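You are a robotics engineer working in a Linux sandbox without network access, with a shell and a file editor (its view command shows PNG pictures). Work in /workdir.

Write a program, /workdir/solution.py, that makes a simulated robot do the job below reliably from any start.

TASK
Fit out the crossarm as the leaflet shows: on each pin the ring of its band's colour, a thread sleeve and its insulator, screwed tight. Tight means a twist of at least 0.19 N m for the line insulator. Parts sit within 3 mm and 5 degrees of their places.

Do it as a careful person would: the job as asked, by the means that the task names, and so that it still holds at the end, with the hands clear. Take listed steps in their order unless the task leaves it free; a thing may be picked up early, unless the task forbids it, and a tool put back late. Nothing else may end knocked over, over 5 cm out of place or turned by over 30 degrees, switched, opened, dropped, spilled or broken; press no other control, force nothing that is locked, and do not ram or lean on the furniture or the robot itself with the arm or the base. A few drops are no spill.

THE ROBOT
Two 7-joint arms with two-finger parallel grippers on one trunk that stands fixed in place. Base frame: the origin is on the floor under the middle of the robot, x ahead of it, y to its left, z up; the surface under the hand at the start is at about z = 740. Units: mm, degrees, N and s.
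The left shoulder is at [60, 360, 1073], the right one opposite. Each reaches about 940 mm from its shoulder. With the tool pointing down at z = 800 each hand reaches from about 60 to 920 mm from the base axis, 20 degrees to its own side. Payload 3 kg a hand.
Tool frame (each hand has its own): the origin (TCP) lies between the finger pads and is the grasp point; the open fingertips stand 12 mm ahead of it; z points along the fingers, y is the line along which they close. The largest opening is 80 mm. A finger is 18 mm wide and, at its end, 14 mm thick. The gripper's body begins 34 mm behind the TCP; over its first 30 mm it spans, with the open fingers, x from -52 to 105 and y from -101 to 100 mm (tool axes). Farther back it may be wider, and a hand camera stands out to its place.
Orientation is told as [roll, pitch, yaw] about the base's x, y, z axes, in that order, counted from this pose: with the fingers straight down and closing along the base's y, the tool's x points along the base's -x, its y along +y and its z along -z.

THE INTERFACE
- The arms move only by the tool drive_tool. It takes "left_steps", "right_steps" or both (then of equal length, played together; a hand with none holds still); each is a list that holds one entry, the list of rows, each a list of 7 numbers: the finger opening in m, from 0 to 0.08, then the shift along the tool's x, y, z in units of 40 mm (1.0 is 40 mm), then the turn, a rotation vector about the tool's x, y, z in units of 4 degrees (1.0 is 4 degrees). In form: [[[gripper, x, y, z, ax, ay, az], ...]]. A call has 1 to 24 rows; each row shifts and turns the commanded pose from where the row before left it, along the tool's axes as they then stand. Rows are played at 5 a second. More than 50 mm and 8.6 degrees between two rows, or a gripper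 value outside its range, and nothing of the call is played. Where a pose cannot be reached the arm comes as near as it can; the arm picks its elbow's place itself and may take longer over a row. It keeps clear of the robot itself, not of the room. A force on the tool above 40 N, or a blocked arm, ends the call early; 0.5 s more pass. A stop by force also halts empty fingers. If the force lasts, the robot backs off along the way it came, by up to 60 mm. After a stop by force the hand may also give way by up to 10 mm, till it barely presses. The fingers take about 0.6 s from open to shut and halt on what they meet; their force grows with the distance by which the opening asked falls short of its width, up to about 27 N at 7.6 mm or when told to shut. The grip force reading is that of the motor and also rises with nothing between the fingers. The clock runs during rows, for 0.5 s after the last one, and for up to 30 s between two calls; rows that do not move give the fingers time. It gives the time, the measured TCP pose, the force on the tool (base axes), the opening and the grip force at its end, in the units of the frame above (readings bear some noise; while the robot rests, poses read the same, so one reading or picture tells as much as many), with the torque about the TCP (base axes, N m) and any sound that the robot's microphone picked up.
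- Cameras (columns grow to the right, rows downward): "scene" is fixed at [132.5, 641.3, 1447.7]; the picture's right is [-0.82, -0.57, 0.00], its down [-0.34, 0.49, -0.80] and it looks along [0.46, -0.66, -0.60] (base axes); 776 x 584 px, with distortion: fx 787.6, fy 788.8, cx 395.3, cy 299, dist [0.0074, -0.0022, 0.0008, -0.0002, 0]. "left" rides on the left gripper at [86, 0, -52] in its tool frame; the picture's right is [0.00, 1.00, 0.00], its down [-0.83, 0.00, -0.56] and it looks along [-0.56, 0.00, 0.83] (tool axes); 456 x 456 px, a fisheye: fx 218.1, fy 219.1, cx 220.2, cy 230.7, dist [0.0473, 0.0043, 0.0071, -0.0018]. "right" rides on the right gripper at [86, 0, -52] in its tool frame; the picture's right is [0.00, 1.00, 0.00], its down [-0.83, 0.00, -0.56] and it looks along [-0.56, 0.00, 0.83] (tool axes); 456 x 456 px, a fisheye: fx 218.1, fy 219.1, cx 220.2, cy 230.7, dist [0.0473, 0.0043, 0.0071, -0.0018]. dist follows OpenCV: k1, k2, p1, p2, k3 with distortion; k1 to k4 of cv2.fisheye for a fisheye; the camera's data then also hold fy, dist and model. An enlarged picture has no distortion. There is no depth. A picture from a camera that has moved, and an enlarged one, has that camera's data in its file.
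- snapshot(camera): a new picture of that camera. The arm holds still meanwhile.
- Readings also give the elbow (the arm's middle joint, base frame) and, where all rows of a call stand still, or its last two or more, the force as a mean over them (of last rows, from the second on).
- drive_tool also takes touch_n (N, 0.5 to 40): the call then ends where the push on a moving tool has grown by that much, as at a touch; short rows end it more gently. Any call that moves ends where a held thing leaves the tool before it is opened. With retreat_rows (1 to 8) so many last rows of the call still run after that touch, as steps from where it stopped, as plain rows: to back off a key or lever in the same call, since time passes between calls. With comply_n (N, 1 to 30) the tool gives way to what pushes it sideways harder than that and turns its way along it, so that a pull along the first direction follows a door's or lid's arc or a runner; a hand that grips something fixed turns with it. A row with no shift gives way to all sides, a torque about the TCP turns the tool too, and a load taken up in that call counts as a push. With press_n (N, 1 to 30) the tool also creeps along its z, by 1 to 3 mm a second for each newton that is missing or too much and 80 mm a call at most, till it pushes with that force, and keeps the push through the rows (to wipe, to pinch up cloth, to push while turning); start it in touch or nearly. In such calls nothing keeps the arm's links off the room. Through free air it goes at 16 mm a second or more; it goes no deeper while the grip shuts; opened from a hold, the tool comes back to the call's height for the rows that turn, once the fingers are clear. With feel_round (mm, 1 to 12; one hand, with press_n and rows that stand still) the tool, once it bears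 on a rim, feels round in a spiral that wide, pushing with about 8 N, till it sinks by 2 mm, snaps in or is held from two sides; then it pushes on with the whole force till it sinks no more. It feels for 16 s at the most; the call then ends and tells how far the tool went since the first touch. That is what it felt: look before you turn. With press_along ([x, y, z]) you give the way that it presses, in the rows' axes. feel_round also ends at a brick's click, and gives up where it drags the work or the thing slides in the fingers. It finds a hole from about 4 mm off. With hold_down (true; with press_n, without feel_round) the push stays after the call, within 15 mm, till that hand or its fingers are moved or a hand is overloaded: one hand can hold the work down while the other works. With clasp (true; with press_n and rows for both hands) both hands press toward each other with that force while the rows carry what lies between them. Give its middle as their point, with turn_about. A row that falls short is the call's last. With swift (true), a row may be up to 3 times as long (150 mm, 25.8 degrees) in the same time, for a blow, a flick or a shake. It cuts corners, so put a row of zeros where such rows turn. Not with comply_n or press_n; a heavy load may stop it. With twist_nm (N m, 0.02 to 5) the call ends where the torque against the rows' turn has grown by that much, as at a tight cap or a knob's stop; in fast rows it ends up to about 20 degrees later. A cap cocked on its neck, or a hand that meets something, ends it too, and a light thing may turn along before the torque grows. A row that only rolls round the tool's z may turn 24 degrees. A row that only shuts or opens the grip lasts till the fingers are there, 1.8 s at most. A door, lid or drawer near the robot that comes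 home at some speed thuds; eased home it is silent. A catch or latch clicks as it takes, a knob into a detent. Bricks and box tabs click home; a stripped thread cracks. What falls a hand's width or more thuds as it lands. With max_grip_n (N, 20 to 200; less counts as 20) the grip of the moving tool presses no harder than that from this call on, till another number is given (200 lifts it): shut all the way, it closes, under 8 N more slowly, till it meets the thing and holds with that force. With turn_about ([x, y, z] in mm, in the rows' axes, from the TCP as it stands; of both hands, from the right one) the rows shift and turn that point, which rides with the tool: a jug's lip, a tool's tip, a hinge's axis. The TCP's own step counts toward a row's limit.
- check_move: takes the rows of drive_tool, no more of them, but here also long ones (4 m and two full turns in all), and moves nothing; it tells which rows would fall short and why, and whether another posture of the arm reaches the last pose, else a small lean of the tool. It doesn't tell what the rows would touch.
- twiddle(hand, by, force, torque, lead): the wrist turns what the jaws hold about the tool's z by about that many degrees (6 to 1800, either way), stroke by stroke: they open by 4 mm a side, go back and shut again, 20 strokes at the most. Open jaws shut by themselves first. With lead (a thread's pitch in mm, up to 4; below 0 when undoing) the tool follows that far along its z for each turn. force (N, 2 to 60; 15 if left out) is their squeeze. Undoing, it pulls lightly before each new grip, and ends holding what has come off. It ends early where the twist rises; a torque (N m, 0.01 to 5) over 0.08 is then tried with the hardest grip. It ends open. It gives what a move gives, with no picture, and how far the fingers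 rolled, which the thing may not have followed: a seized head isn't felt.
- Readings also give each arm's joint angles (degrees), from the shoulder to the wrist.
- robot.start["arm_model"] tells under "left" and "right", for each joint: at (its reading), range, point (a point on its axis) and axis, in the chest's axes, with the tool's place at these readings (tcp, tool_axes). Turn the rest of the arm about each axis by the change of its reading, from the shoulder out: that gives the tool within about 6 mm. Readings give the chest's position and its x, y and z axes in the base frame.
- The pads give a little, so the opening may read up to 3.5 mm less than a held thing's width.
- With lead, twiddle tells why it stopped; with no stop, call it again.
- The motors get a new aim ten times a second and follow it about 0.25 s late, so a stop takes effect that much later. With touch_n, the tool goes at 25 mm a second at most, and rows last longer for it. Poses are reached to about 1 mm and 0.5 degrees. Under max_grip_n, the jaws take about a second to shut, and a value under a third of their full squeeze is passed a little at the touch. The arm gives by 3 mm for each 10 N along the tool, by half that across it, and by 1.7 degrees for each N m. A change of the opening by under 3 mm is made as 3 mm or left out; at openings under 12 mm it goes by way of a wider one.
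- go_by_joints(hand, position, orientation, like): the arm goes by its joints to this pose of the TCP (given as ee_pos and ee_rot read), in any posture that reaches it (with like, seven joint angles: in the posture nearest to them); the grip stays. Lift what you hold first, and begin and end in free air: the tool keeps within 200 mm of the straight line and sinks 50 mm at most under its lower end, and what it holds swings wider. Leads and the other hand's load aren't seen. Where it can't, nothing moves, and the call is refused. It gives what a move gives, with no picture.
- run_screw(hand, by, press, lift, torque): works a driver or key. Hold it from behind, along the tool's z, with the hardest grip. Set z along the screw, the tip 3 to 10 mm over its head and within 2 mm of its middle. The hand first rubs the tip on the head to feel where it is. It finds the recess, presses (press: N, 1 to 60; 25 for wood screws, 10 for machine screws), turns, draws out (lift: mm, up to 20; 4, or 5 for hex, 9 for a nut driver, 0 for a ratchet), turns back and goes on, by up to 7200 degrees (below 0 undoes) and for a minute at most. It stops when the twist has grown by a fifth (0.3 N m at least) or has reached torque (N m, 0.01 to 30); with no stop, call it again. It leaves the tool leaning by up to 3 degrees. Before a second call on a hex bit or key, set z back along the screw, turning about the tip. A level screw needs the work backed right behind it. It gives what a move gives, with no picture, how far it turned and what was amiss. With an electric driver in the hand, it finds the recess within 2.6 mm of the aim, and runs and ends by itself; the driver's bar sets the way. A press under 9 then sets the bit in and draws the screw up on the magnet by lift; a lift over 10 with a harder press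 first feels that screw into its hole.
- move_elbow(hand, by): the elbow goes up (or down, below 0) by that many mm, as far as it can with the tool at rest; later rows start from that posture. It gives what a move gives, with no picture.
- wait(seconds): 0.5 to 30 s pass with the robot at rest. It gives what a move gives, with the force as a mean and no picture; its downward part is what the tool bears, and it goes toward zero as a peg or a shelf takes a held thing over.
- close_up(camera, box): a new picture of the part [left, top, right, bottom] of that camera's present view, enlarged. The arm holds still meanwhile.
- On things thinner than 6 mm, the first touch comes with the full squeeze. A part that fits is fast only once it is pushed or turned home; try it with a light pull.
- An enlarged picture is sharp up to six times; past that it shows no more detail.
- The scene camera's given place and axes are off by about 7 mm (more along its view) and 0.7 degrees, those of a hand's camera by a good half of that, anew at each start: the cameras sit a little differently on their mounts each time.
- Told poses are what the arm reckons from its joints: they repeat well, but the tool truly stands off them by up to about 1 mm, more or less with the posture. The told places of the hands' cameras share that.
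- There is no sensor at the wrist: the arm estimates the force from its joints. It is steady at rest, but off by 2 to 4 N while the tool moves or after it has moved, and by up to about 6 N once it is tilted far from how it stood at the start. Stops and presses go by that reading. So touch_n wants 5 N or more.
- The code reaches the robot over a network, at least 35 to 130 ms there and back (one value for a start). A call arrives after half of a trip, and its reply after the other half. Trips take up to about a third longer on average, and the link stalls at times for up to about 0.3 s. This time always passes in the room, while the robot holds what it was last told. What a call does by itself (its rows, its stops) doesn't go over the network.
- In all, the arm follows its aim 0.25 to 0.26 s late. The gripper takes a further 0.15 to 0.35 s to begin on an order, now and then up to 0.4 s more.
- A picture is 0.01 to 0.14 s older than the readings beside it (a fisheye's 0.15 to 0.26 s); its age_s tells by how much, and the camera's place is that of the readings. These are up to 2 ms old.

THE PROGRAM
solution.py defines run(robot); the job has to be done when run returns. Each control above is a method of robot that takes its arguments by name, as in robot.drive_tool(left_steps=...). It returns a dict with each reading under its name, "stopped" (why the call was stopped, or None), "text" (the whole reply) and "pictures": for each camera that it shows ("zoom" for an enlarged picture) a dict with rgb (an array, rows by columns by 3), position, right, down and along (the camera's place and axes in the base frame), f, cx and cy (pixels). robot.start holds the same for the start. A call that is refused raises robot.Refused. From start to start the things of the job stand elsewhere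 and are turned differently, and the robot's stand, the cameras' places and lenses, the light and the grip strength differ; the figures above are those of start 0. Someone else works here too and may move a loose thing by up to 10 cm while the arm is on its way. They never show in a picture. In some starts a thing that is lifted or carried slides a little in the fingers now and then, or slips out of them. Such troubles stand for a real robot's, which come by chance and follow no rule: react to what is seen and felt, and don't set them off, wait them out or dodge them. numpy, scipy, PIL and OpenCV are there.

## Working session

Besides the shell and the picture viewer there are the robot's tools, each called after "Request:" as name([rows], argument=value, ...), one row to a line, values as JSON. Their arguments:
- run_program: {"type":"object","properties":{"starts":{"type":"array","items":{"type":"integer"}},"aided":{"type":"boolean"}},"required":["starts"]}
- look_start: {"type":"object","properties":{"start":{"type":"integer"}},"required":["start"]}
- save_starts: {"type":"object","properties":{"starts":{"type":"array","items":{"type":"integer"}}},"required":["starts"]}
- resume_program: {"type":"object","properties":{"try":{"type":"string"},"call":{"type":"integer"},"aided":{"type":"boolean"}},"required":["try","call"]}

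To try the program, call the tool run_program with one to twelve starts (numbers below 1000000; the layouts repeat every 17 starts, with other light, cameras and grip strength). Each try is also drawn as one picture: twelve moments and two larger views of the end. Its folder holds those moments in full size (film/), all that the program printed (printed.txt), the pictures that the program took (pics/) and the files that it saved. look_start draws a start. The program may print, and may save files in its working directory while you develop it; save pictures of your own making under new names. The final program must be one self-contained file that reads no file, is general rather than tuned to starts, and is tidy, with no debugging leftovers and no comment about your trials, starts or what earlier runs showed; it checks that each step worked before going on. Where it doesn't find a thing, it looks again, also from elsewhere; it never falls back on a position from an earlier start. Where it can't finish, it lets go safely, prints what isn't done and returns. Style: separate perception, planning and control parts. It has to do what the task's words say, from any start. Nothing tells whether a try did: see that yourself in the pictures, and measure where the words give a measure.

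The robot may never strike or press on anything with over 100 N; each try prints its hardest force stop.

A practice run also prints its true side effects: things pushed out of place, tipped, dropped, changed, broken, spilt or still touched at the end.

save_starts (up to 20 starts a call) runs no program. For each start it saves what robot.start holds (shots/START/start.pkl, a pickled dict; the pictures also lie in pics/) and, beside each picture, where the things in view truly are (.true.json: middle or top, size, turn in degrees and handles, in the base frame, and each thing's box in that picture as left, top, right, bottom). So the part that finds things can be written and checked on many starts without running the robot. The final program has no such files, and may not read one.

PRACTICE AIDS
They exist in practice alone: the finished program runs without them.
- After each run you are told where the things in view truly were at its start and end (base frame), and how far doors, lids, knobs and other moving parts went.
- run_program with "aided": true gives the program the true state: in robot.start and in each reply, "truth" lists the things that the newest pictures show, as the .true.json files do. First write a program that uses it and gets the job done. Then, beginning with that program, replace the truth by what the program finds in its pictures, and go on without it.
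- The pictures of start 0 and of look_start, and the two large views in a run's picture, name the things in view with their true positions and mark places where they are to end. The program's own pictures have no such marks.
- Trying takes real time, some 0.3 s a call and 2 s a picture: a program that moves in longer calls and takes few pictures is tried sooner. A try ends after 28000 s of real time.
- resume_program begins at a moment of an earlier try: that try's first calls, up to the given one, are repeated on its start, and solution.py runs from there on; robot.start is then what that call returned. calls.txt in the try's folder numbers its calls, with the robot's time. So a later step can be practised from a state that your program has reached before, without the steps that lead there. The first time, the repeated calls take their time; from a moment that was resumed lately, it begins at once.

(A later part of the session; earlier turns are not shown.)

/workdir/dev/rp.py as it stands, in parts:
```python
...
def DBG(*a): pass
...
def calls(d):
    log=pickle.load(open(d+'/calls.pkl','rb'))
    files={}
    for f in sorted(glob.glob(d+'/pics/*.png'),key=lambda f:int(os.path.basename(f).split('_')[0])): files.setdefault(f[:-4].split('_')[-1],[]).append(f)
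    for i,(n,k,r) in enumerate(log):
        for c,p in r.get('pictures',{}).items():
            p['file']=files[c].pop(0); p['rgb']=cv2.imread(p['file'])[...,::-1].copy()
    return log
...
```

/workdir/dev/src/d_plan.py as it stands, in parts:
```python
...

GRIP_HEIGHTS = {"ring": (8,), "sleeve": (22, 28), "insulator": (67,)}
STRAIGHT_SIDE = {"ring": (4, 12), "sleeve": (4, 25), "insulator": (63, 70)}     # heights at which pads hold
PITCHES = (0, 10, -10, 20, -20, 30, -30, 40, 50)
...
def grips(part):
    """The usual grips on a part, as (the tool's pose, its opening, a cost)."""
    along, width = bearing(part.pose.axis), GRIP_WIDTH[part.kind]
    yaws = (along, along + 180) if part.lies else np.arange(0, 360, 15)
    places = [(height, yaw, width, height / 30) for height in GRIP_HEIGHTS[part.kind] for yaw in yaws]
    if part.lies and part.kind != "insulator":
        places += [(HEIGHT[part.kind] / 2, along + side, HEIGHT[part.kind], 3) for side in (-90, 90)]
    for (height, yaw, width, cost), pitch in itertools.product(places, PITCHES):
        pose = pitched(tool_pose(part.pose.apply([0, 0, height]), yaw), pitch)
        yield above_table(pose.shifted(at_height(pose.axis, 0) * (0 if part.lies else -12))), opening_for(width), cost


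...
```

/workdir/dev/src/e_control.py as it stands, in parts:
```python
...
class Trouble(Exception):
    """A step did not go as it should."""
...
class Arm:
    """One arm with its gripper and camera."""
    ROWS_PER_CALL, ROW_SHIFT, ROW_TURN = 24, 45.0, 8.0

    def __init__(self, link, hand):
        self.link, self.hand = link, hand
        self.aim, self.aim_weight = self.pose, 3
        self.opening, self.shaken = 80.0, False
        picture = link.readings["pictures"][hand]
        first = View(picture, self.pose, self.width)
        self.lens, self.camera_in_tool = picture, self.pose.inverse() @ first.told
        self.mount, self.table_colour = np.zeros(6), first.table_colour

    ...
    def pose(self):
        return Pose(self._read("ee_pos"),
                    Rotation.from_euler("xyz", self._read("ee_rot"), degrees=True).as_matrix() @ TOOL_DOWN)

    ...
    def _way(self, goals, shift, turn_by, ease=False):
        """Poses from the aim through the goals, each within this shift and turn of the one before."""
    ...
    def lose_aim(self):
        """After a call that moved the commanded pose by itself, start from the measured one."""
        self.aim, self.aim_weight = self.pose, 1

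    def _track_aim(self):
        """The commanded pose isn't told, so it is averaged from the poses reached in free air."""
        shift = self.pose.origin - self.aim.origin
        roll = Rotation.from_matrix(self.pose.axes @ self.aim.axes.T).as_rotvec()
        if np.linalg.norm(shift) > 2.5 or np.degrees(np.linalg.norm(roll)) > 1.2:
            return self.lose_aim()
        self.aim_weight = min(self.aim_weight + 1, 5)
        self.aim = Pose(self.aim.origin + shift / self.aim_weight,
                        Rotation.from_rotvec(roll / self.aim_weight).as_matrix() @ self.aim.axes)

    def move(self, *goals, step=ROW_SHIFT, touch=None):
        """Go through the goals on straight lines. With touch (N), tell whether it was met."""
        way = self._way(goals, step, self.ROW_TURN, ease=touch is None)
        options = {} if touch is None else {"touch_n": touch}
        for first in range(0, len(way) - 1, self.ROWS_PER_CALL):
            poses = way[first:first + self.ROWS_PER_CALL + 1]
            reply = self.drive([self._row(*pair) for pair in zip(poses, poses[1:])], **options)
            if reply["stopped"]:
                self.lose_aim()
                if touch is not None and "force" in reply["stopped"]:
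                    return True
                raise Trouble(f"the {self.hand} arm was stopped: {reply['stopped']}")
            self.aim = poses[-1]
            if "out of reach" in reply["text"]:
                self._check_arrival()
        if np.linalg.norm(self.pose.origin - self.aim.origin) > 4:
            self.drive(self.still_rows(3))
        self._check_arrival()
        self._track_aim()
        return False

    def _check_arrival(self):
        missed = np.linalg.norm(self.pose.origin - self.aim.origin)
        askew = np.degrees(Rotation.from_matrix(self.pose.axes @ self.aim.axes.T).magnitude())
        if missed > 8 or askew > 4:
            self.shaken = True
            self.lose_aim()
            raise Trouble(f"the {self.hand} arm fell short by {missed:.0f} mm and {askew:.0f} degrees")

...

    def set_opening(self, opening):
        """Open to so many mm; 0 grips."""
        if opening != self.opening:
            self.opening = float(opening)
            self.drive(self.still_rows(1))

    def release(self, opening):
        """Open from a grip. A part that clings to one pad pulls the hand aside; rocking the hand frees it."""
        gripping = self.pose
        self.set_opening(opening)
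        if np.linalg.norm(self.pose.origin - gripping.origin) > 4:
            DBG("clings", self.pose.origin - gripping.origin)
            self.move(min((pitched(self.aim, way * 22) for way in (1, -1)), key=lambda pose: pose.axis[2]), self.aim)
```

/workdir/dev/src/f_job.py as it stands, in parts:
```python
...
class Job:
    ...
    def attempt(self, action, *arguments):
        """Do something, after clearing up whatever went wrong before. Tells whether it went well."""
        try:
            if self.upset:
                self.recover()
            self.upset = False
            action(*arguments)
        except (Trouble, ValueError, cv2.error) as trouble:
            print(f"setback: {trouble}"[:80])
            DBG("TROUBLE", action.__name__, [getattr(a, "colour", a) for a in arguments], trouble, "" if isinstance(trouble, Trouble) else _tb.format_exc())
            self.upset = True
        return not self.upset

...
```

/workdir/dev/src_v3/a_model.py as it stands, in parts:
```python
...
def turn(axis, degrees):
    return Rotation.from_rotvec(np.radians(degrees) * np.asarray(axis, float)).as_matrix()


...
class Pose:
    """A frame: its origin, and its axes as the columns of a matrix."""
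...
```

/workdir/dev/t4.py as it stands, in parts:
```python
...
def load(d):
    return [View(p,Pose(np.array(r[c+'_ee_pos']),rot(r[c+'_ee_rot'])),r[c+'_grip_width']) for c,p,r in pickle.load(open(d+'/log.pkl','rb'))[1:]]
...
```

```bash
cd /workdir/dev; python3 - <<'E'
def sub(f,a,b):
    p='src/'+f; s=open(p).read(); assert s.count(a)==1,(f,a,s.count(a)); open(p,'w').write(s.replace(a,b))
sub('d_plan.py','''GRIP_HEIGHTS = {"ring": (8,), "sleeve": (22, 28), "insulator": (67,)}
''','''# The first height is preferred: a sleeve is best held below its top rim, which can catch on a pad.
GRIP_HEIGHTS = {"ring": (8,), "sleeve": (17.5, 30), "insulator": (67,)}
''')
sub('d_plan.py','''    places = [(height, yaw, width, height / 30) for height in GRIP_HEIGHTS[part.kind] for yaw in yaws]
''','''    places = [(height, yaw, width, 2 * rank) for rank, height in enumerate(GRIP_HEIGHTS[part.kind]) for yaw in yaws]
''')
sub('e_control.py','''    def move(self, *goals, step=ROW_SHIFT, touch=None):
        """Go through the goals on straight lines. With touch (N), tell whether it was met."""
        way = self._way(goals, step, self.ROW_TURN, ease=touch is None)
        options = {} if touch is None else {"touch_n": touch}
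        for first''','''    def _follow(self, way, **options):
        """Drive along poses that start at the aim. Returns why it was stopped, if it was."""
        for first''')
sub('e_control.py','''                self.lose_aim()
                if touch is not None and "force" in reply["stopped"]:
                    return True
                raise Trouble(f"the {self.hand} arm was stopped: {reply['stopped']}")
            self.aim = poses[-1]
            if "out of reach" in reply["text"]:
                self._check_arrival()
''','''                self.lose_aim()
                return reply["stopped"]
            self.aim = poses[-1]
            if "out of reach" in reply["text"]:
                self._check_arrival()
        return None

    def move(self, *goals, step=ROW_SHIFT, touch=None):
        """Go through the goals on straight lines. With touch (N), tell whether it was met."""
        options = {} if touch is None else {"touch_n": touch}
        stopped = self._follow(self._way(goals, step, self.ROW_TURN, ease=touch is None), **options)
        if stopped and touch is not None and "force" in stopped:
            return True
        if stopped:
            raise Trouble(stopped.split(";")[0])
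''')
s=open('src/e_control.py').read()
i=s.index('    def set_opening')
s=s[:i]+'''    def set_opening(self, opening):
        """Open to so many mm; 0 grips."""
        if opening != self.opening:
            self.opening = float(opening)
            self._follow([self.aim] * 2)

    def release(self, opening):
        """Open from a grip. A part that clings to one pad pulls the hand aside; then the hand is rocked free."""
        gripping = self.pose
        self.set_opening(opening)
        for axis, degrees in self.ROCKS * 2:
            rocked = gripping @ Pose(np.zeros(3), turn(np.eye(3)[axis], degrees))
            if np.linalg.norm(self.pose.origin - gripping.origin) > 4 and rocked.axis[2] < max(gripping.axis[2], -0.9):
                DBG("clings", axis, degrees, self.pose.origin - gripping.origin)
                self._follow(self._way([rocked, gripping], self.ROW_SHIFT, 3))


'''
s=s.replace('''ROWS_PER_CALL, ROW_SHIFT, ROW_TURN = 24, 45.0, 8.0
''','''ROWS_PER_CALL, ROW_SHIFT, ROW_TURN = 24, 45.0, 8.0
    ROCKS = ((1, 24), (1, -24), (0, 10), (0, -10), (2, 30))     # the tool's axis and the angle about it
''')
open('src/e_control.py','w').write(s)
sub('f_job.py','''print(f"setback: {trouble}"[:80])''','''print(f"setback: {trouble}")''')
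E
cat t9.py | head -60; python3 t20.py 032_start48 214 236 | cut -c1-220 | grep -n "thud"; python3 - <<'E'
import pickle
log=pickle.load(open('/workdir/runs/032_start48/calls.pkl','rb'))
prev=None
for i in range(213,310):
    n,k,r=log[i]
    t=[(x['centre'],x['tilt']) for x in r.get('truth',[]) if 'sleeve' in x['name'] and x['centre'][2]<800]
    if n=='snapshot': print(i,k['camera'][0],r.get(k['camera']+'_ee_pos'),t,end=' | ')
E
```

```text
from rp import *
BAR={2:(620,20),0:(570,-30),3:(570,70),5:(670,-130),9:(670,-30),12:(620,120),14:(570,70),8:(620,120),10:(570,-30),11:(620,-80),13:(620,120),15:(620,20),16:(570,-30),1:(570,120),6:(620,20),7:(620,-30)}
def bench_of(s):
    T=truth(s); x,y=BAR[s]
    pins=[Pin(c,Pose(np.array([x,y+300-200*i,740.]),turn(UP,-90))) for i,c in enumerate(BAND_COLOURS)]
    for p in pins:
        for h in HANDS:
            if strain(h,tool_pose(at_height(p.place(),ABOVE_PIN+90),middle_yaw(h,p.place())))<np.inf: p.seen_by[h]=p.pose
    b=Bench(pins); cols={'phase ring':list(BAND_COLOURS),'thread sleeve':['orange']*4}
    ins=['brown']*3+['white']
    for t in T:
        if t['name']=='leaflet': b.leaflet=Pose(np.array([t['centre'][0]-96,t['centre'][1],740.]))
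        elif t['name'] in cols or 'insulator' in t['name']:
            c=cols.get(t['name'],ins).pop(0); b.parts.append(Part(c,resting(KIND_OF[c],np.array(t['centre']))))
    return b
def simulate(b,verbose=False):
    out=[]
    for kind in STEPS:
        for pin in b.pins:
            for go in range(5):
                if kind in pin.done: break
                moves=next((m for p in candidates(b,pin,kind) for m in plans(b,p,pin) if m),None)
                if moves is None: out.append('FAIL'); break
                g=moves[0]
                out.append('%s%.0f/%.0f/%.0f%s'%(g.hand[0],g.cost,angle_between(g.grip.axis,-UP),angle_between(g.release.axis,-UP),'' if g.pin else 'R'+g.part.colour[0]+'E'*int(g.by_its_ends)))
                b.parts.remove(g.part)
                if g.pin: pin.mounted.append(kind); pin.done.append(kind)
                else: b.parts.append(settled(g))
    return out
for s in BAR if __name__=="__main__" else []:
    t0=time.time(); print(s,' '.join(simulate(bench_of(s))),round(time.time()-t0,1))
216 r None [] | 220 l None [] | 223 l None [] | 227 r None [] | 229 r None [] | 231 r None [] | 233 r None [] | 235 r None [] | 237 r None [] | 240 l None [] | 242 l None [] | 244 l None [] | 246 l None [] | 249 r None [] | 251 r None [] | 253 r None [] | 255 r None [] | 258 l None [] | 260 l None [] | 262 l None [] | 264 l None [] | 266 l None [] | 268 l None [] | 271 r None [] | 273 r None [] | 275 r None [] | 277 r None [] | 279 r None [] | 284 r None [] | 287 l None [] | 289 l None [] | 291 l None [] | 293 l None [] | 296 r None [] | 298 r None [] | 300 r None [] | 302 r None [] | 304 r None [] | 306 r None [] | 308 r None [] | 
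```

```bash
cd /workdir/dev; cat build.sh; wc -l src/*.py; ls ../runs | tail -30
```

```text
#!/bin/bash
# build.sh [final | experiment.py]
cd /workdir/dev
if [ "$1" = final ]; then cat src/*.py | grep -v '^ *DBG(' > ../solution.py
else cat src/*.py $1 wrap.py > ../solution.py; fi
python3 -m py_compile ../solution.py && rm -rf ../__pycache__
  246 src/a_model.py
  258 src/b_view.py
  128 src/c_edges.py
  162 src/c_parts.py
  498 src/d_plan.py
  234 src/e_control.py
  394 src/f_job.py
 1920 total
025_start37
025_start38
025_start39
025_start40
025_start41
025_start42
025_start43
026_start37
027_start37
028_start37
029_start37
030_start37
031_start37
032_start44
032_start45
032_start46
032_start47
032_start48
032_start49
032_start50
032_start51
032_start52
032_start53
033_start48
034_start48
035_start48
036_start37
037_start37
038_start37
039_start37
```

```bash
cd /workdir/dev; cat src/f_job.py
```

```text
# ============================================================================
# The job
# ============================================================================

SURVEY_Z = 1100.0
SURVEY_STOPS = ((480, 380), (700, 340), (670, 80), (460, 100))
PARKING_PLACE, PARKING_POSTURE = (450, 540), (-25, -20, 0, 138, 0, 62, -25)
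PIN_LOOKS = ((90, 0, 0), (0, -30, 30), (-90, 0, 0))    # yaw, step aside and rise of the tool over a pin
SURVEY_YAWS = (0, 60, -45, 130)
TOUCH_N, DRAG_N, PRESS_N, TIGHT_NM = 6.0, 7.0, 9.0, 0.5
SEAT_TOLERANCE = {"ring": 8.0, "sleeve": 3.5, "insulator": 4.0}     # for heights as the camera measures them
# Lowering onto a pin, in heights over the place of release: its stages as (end, mm per row),
# the height above which a part that has stopped is stuck on a rim, and that below which it is on the pin.
LOWERING = {"ring": ([(0, 3)], 20, 25), "sleeve": ([(-4, 3)], 5, 14), "insulator": ([(6, 3), (-4, 1)], 5, 14)}
ROUNDS, GOES_PER_ROUND = 4, 3


class Job:
    def __init__(self, robot):
        self.link = Link(robot)
        self.arms = {hand: Arm(self.link, hand) for hand in HANDS}
        self.bench, self.upset = None, False
        self.under_way = None       # the move whose part is in the hand
        self.ruled_out = []         # moves that the arms could not follow
        self.survey_yaws = itertools.cycle(SURVEY_YAWS)

    # ---- getting about

    def go(self, arm, goal, held=None):
        arm.move(*route(arm.hand, arm.aim, goal, arm.width, Terrain(self.bench.fixed_pieces()), held))

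    def park(self, arm):
        """Take an arm up and aside, and put its elbow right."""
        place = tool_pose([PARKING_PLACE[0], PARKING_PLACE[1] * SIDE[arm.hand], SURVEY_Z], 0)
        if np.linalg.norm(arm.aim.origin - place.origin) > 20:
            try:
                arm.move(*over(arm.aim, place, SURVEY_Z))
            except Trouble:
                if arm.pose.origin[2] < SURVEY_Z - 60:
                    raise
        if arm.twisted or np.linalg.norm(arm.aim.origin - place.origin) > 20:
            arm.straighten(place.origin, PARKING_POSTURE)

    def use(self, hand):
        """The arm of that hand, in a good posture and with the other one out of its way."""
        for arm in self.arms.values():
            if arm.hand != hand:
                self.park(arm)
        if self.arms[hand].twisted:
            self.park(self.arms[hand])
        return self.arms[hand]

    # ---- looking

    def survey(self):
        """Wide views from all over the table, by hand; each survey looks from new sides."""
        views, yaw = {hand: [] for hand in HANDS}, next(self.survey_yaws)
        for hand in HANDS:
            arm = self.use(hand)
            arm.set_opening(80)
            for x, y in SURVEY_STOPS:
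                arm.move(*over(arm.aim, tool_pose([x, y * SIDE[hand], SURVEY_Z], -yaw * SIDE[hand]), SURVEY_Z))
                views[hand].append(arm.wide_view())
        return views

    def learn_bench(self):
        """Find the crossarm and the leaflet, calibrate the cameras on the pins, and find the parts."""
        for _ in SURVEY_YAWS:
            views = self.survey()
            pins = find_pins(views["left"] + views["right"])
            if pins:
                break
        else:
            raise Trouble("the crossarm's pins were not found")
        self.bench = Bench(pins)
        self.bench.leaflet = find_leaflet(views["left"] + views["right"], self.bench.bar)
        for hand in HANDS[::-1]:
            self.learn_pins(self.use(hand))
        for pin in pins:
            pin.pose = next(iter(pin.seen_by.values()), pin.pose)
        for hand in HANDS:
            for view in views[hand]:
                view.set_mount(self.arms[hand].mount)
                note_parts(self.bench, view)
        DBG("parts", [(p.colour, p.middle[:2].round().tolist(), round(float(p.quality), 2)) for p in self.bench.parts])

    def learn_pins(self, arm):
        """Look closely at each pin that the arm can work at, from several sides."""
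        looks = []
        for extra in (0, 35, -35):
            for number, pin in enumerate(self.bench.pins):
                above = at_height(pin.place(), PIN_TOP + 45)
                middle = middle_yaw(arm.hand, above) + extra
                if strain(arm.hand, tool_pose(at_height(above, ABOVE_PIN + 90), middle)) == np.inf:
                    continue
                for yaw, aside, rise in PIN_LOOKS[::(-1) ** number]:
                    pose = tool_pose(above + rise * UP, middle + yaw)
                    pose = pose.shifted(aside * pose.axes[:, 1])
                    if strain(arm.hand, pose) < np.inf:
                        self.go(arm, pose)
                        band = box_corners((-BAND_HALF_LENGTH, -BAR_HALF_WIDTH, BAR_TOP - TABLE_Z),
                                           (BAND_HALF_LENGTH, BAR_HALF_WIDTH, BAR_TOP - TABLE_Z))
                        points = np.vstack([pin.pose.apply(band), at_height(above, PIN_TOP + 8)])
                        looks.append((arm.close_view(points, 10), pin))
            if not looks:
                return
            arm.mount, poses, agree = calibrate(looks, np.zeros(6))
            if agree > 0.55:
                for pin, pose in poses.items():
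                    pin.seen_by[arm.hand] = pose
                return

    def search(self):
        for views in self.survey().values():
            for view in views:
                note_parts(self.bench, view)

    def close_look(self, arm, part):
        view = arm.close_view(np.vstack(part.pieces()), 8 + 0.4 * RADIUS[part.kind])
        return view, view.silhouette(self.bench.fixed_pieces(), grow=4)

    def look_again(self, arm, part, looks):
        """A close look at a part from another side than these."""
        poses = look_poses(arm.hand, part, arm.aim, Terrain(self.bench.pieces(part)))
        self.go(arm, max(poses, default=arm.aim, key=lambda pose: all(
            np.linalg.norm(pose.apply(CAMERA_IN_TOOL) - view.camera.origin) > 90 for view, _ in looks)))
        return self.close_look(arm, part)

    def examine(self, arm, part, near):
        """Go over a part and measure how it rests; it replaces the one in the bench's list."""
        poses = look_poses(arm.hand, part, near, Terrain(self.bench.pieces(part)))
        if not poses:
            raise Trouble(f"the {part.kind} is out of sight")
        self.go(arm, poses[0])
        note_parts(self.bench, arm.wide_view())
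        alike = [other for other in self.bench.parts if other.colour == part.colour]
        found = min(alike, key=lambda other: np.linalg.norm(other.middle - part.middle), default=None)
        if found is None or np.linalg.norm(found.middle - part.middle) > 60:
            raise Trouble(f"the {part.colour} {part.kind} is no longer where it was")
        self.bench.parts.remove(found)
        looks = [self.close_look(arm, found)]
        fitted = fit_resting(looks, found, [0])
        DBG("examine", part.colour, part.middle - fitted.middle, fitted.middle, fitted.quality, TRUE(fitted.middle))
        if fitted.quality < 0.65:
            looks.append(self.look_again(arm, found, looks))
            fitted = fit_resting(looks, found, RESTING_TILTS[part.kind])
            DBG("examine2", fitted.middle, fitted.pose.axis, fitted.quality, TRUE(fitted.middle))
            if fitted.quality < 0.35:
                raise Trouble(f"what looked like the {part.colour} {part.kind} is something else")
        if part.kind == "sleeve":
            if fitted.lies:
                looks.append(self.look_again(arm, fitted, []))
            if is_reversed([view for view, _ in looks], fitted):
                fitted = fitted.reversed()
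        self.bench.parts.append(fitted)
        return fitted

    def measure_hold(self, arm, move, held):
        """How a held part now sits in the fingers; the same one if it has not moved."""
        if not arm.holds(move.width):
            raise Trouble(f"the {held.kind} is no longer in the hand")
        seen = fit_held(arm.close_view(arm.pose.apply(np.vstack(held.pieces())), 14), held)
        DBG("hold", held.colour, seen.quality, seen.middle - held.middle, round(angle_between(seen.pose.axis, held.pose.axis)), "MOVED" * (seen is not held), TRUE(arm.pose.apply(held.middle)), round(angle_between(arm.pose.axes @ held.pose.axis, UP)))
        return seen

    def height_on_pin(self, arm, pin, kind):
        """How high the foot of the part of that kind on a pin is; None if three looks show none."""
        place = pin.place(arm.hand)
        above = at_height(place, max(ABOVE_PIN + 30, SEAT_Z[kind] + HEIGHT[kind] + 45))
        middle = middle_yaw(arm.hand, above)
        yaw = np.clip(wrap(lean_and_yaw(arm.hand, arm.aim)[1] - middle), -120, 120)
        for turned in np.array([0, -60, -120]) * np.sign(yaw) + yaw:
            self.go(arm, tool_pose(above, middle + turned))
            ends = [at_height(place, z) for z in (SEAT_Z[kind], max(SEAT_Z[kind] + HEIGHT[kind] + 15, PIN_TOP))]
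            height = height_on_pin(arm.close_view(np.array(ends), RADIUS[kind] + 5), pin.colour_for(kind), place)
            DBG("on pin", kind, height and height - SEAT_Z[kind], TRUE(at_height(place, SEAT_Z[kind] + HEIGHT[kind] / 2), kind))
            if height is not None:
                return height
        return None

    # ---- handling

    def approach(self, arm, move, short_by=0.0):
        arm.set_opening(move.opening)
        self.go(arm, move.above_part)
        if arm.move(move.grip.shifted(short_by * UP), step=5, touch=TOUCH_N + 2):
            raise Trouble(f"the hand met something on its way to the {move.part.kind}")
        arm.settle(move.grip, within=0.6)

    def drag(self, arm, move):
        shift = move.release.origin - move.grip.origin
        self.approach(arm, move, short_by=4)
        DBG("drag", move.part.colour, move.cost, move.opening, shift, TRUE(move.part.middle))
        arm.wipe(shift, DRAG_N)
        move.part.pose = move.part.pose.shifted(shift)
        DBG("dragged", arm.pose.origin - move.release.origin, arm.force, TRUE(move.part.middle))
        arm.move(arm.aim.at_height(ABOVE_PIN + 30))
        arm.set_opening(80)

    def grasp(self, arm, move):
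        """Close the fingers on a part; returns it in the tool's frame."""
        self.approach(arm, move)
        arm.set_opening(0)
        DBG("pick", arm.hand, move.part.colour, move.cost, arm.width, arm.pose.origin - move.grip.origin, round(angle_between(move.grip.axis, -UP)), move.release and round(angle_between(move.release.axis, -UP)), "pin" if move.pin else "raise" if isinstance(move, Raising) else "aside", "cramped" * (move.opening < move.width + 9), TRUE(move.part.middle))
        if not arm.holds(move.width):
            raise Trouble(f"the fingers did not get the {move.part.kind}")
        return replace(move.held, pose=move.held.pose.shifted(arm.pose.local(move.grip.origin) * [1, 0, 1]))

    def hover(self, arm, move, held):
        """Carry a part to above its target, allowing for how it sits in the fingers by then."""
        above = move.target.shifted(move.rise)
        for _ in range(3):
            self.go(arm, above @ held.pose.inverse(), held)
            before, held = held, self.measure_hold(arm, move, held)
            if held is before:
                break
        arm.settle(above @ held.pose.inverse())
        return held

    def let_go(self, arm, move):
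        arm.release(move.opening)
        self.under_way = None
        arm.move(arm.aim.at_height(max(arm.aim.origin[2] + 40, ABOVE_PIN + 30)))

    def put_on_table(self, arm, move, held):
        self.hover(arm, move, held)
        arm.move(arm.aim.shifted(-move.rise), step=5, touch=TOUCH_N)
        self.bench.parts.append(settled(move))
        self.let_go(arm, move)

    def stand_up(self, arm, move):
        arm.move(*move.arc, step=10)
        self.bench.parts.append(settled(move))
        self.let_go(arm, move)

    def lower_onto_pin(self, arm, held):
        """Lower a part that is over its pin, feeling for the pin if it sticks. Tells whether it went on."""
        def short_by():
            return (arm.pose @ held.pose).origin[2] - RELEASE_Z[held.kind]

        stages, stuck_above, on_below = LOWERING[held.kind]
        for end, step in stages:
            if short_by() > end and arm.move(arm.aim.shifted((end - short_by()) * UP), step=step, touch=TOUCH_N):
                break
        DBG("lowered", held.kind, short_by(), arm.force)
        if short_by() > stuck_above:
            arm.feel_down(PRESS_N)
            DBG("felt", held.kind, short_by(), arm.force)
        return short_by() < on_below

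    def put_on_pin(self, arm, move, held):
        for _ in range(3):
            held = self.hover(arm, move, held)
            if self.lower_onto_pin(arm, held):
                return self.let_go(arm, move)
        raise Trouble(f"the {held.kind} did not go onto the {move.pin.colour} pin")

    def screw_tight(self, arm, pin, height):
        """Turn the insulator on a pin home. Tells whether the twist rose as asked."""
        half_way = SEAT_Z["insulator"] + THREAD_LENGTH / 2
        move = grasp_on_pin(arm.hand, pin, "insulator", height or half_way)
        if height and height > half_way:
            self.approach(arm, move)
        else:
            # It may have dropped past the start of the thread: it takes there when it is drawn up.
            self.grasp(arm, move)
            arm.move(arm.aim.shifted((THREAD_LENGTH + 1) * UP), step=2, touch=TOUCH_N + 2)
            DBG("drawn up", arm.pose.origin[2] - move.grip.origin[2])
        tight = any(arm.twiddle(move.opening, 360 * THREAD_LENGTH / THREAD_PITCH, TIGHT_NM) for _ in range(3))
        self.let_go(arm, move)
        return tight

    def recover(self):
        """Leave both hands empty and raised; a part that is still held goes back to where it came from."""
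        move = self.under_way
        for arm in self.arms.values():
            arm.lose_aim()
            if move and move.hand == arm.hand and arm.holds(move.width):
                if arm.shaken:
                    self.park(arm)
                self.put_on_table(arm, replace(move, release=move.grip, pin=None), move.held)
            if arm.opening == 0:
                arm.set_opening(min(arm.width + 20, 80))
            if arm.aim.origin[2] < SURVEY_Z - 100:
                arm.move(arm.aim.at_height(SURVEY_Z - 90))
                arm.set_opening(80)
                if self.bench:
                    note_parts(self.bench, arm.wide_view())
        self.under_way = None

    # ---- the steps

    def next_moves(self, pin, kind):
        """The best list of moves toward getting a part of that kind onto a pin."""
        for part in candidates(self.bench, pin, kind):
            for moves in plans(self.bench, part, pin):
                moves = [move for move in moves if not any(move.is_like(other) for other in self.ruled_out)]
                if moves:
                    return moves
        self.search()
        raise Trouble(f"no {pin.colour_for(kind)} {kind} was found that can be taken")

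    def bring(self, pin, kind):
        """One move toward getting a part onto a pin; it may as well end on the table."""
        first = self.next_moves(pin, kind)[0]
        arm = self.use(first.hand)
        part = self.examine(arm, first.part, first.grip)
        moves, terrain = self.next_moves(pin, kind), Terrain(self.bench.fixed_pieces())
        moves = [move for move in moves
                 if move.part is part and move.hand == arm.hand and move.cost < moves[0].cost + 6]
        move = next((move for move in moves[:40] if arm.can_follow(move.course(arm.aim, terrain))), None)
        if move is None:
            DBG("no move", len(moves))
            self.ruled_out += moves[:1]
            return
        if isinstance(move, Drag):
            return self.drag(arm, move)
        held = self.grasp(arm, move)
        self.bench.parts.remove(part)
        self.under_way = move
        if isinstance(move, Raising):
            return self.stand_up(arm, move)
        if move.pin is None:
            return self.put_on_table(arm, move, held)
        try:
            self.put_on_pin(arm, move, held)
        finally:
            if not arm.holds(move.width) and np.linalg.norm((arm.pose.origin - pin.place())[:2]) < 40:
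                pin.mounted.append(kind)

    def finish(self, pin, kind):
        """See to it that the part on a pin is seated, and an insulator tight."""
        reach_from = SHOULDER if kind == "insulator" else {hand: arm.aim.origin for hand, arm in self.arms.items()}
        arm = self.use(min(pin.seen_by, key=lambda hand: np.linalg.norm(reach_from[hand] - pin.place())))
        height, ready = self.height_on_pin(arm, pin, kind), True
        if kind == "insulator":
            try:
                ready = self.screw_tight(arm, pin, height)
            finally:
                if height is None and arm.opening == 0 and arm.width < GRIP_WIDTH["sleeve"] + 4:
                    pin.mounted.remove(kind)
            height = self.height_on_pin(arm, pin, kind) or SEAT_Z[kind]
        elif height is None:
            pin.mounted.remove(kind)
            raise Trouble(f"the {kind} is not on the pin")
        elif height > SEAT_Z[kind] + SEAT_TOLERANCE[kind]:
            move = grasp_on_pin(arm.hand, pin, kind, max(height, RELEASE_Z[kind]))
            self.lower_onto_pin(arm, self.grasp(arm, move))
            self.let_go(arm, move)
        if not ready or height > SEAT_Z[kind] + SEAT_TOLERANCE[kind]:
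            raise Trouble(f"the {kind} is not home yet")
        pin.done.append(kind)

    def work_on(self, pin, kind):
        if kind not in pin.mounted:
            self.bring(pin, kind)
        if kind in pin.mounted:
            self.finish(pin, kind)

    def stand_clear(self):
        for arm in self.arms.values():
            self.park(arm)

    def attempt(self, action, *arguments):
        """Do something, after clearing up whatever went wrong before. Tells whether it went well."""
        try:
            if self.upset:
                self.recover()
            self.upset = False
            action(*arguments)
        except (Trouble, ValueError, cv2.error) as trouble:
            print(f"setback: {trouble}")
            DBG("TROUBLE", action.__name__, [getattr(a, "colour", a) for a in arguments], trouble, "" if isinstance(trouble, Trouble) else _tb.format_exc())
            self.upset = True
        return not self.upset

    def do(self):
        """Returns what is left undone."""
        if any(self.attempt(self.learn_bench) for _ in range(3)):
            for (step, kind), _, pin in itertools.product(enumerate(STEPS), range(ROUNDS), self.bench.pins):
                for _ in range(GOES_PER_ROUND):
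                    if len(pin.done) == step:
                        self.attempt(self.work_on, pin, kind)
            undone = [f"the {kind} on the {pin.colour} pin"
                      for kind in STEPS for pin in self.bench.pins if kind not in pin.done]
        else:
            undone = ["all of it"]
        any(self.attempt(self.stand_clear) for _ in range(3))
        return undone


def run(robot):
    undone = Job(robot).do()
    print("not done: " + ", ".join(undone) if undone else "done")
```

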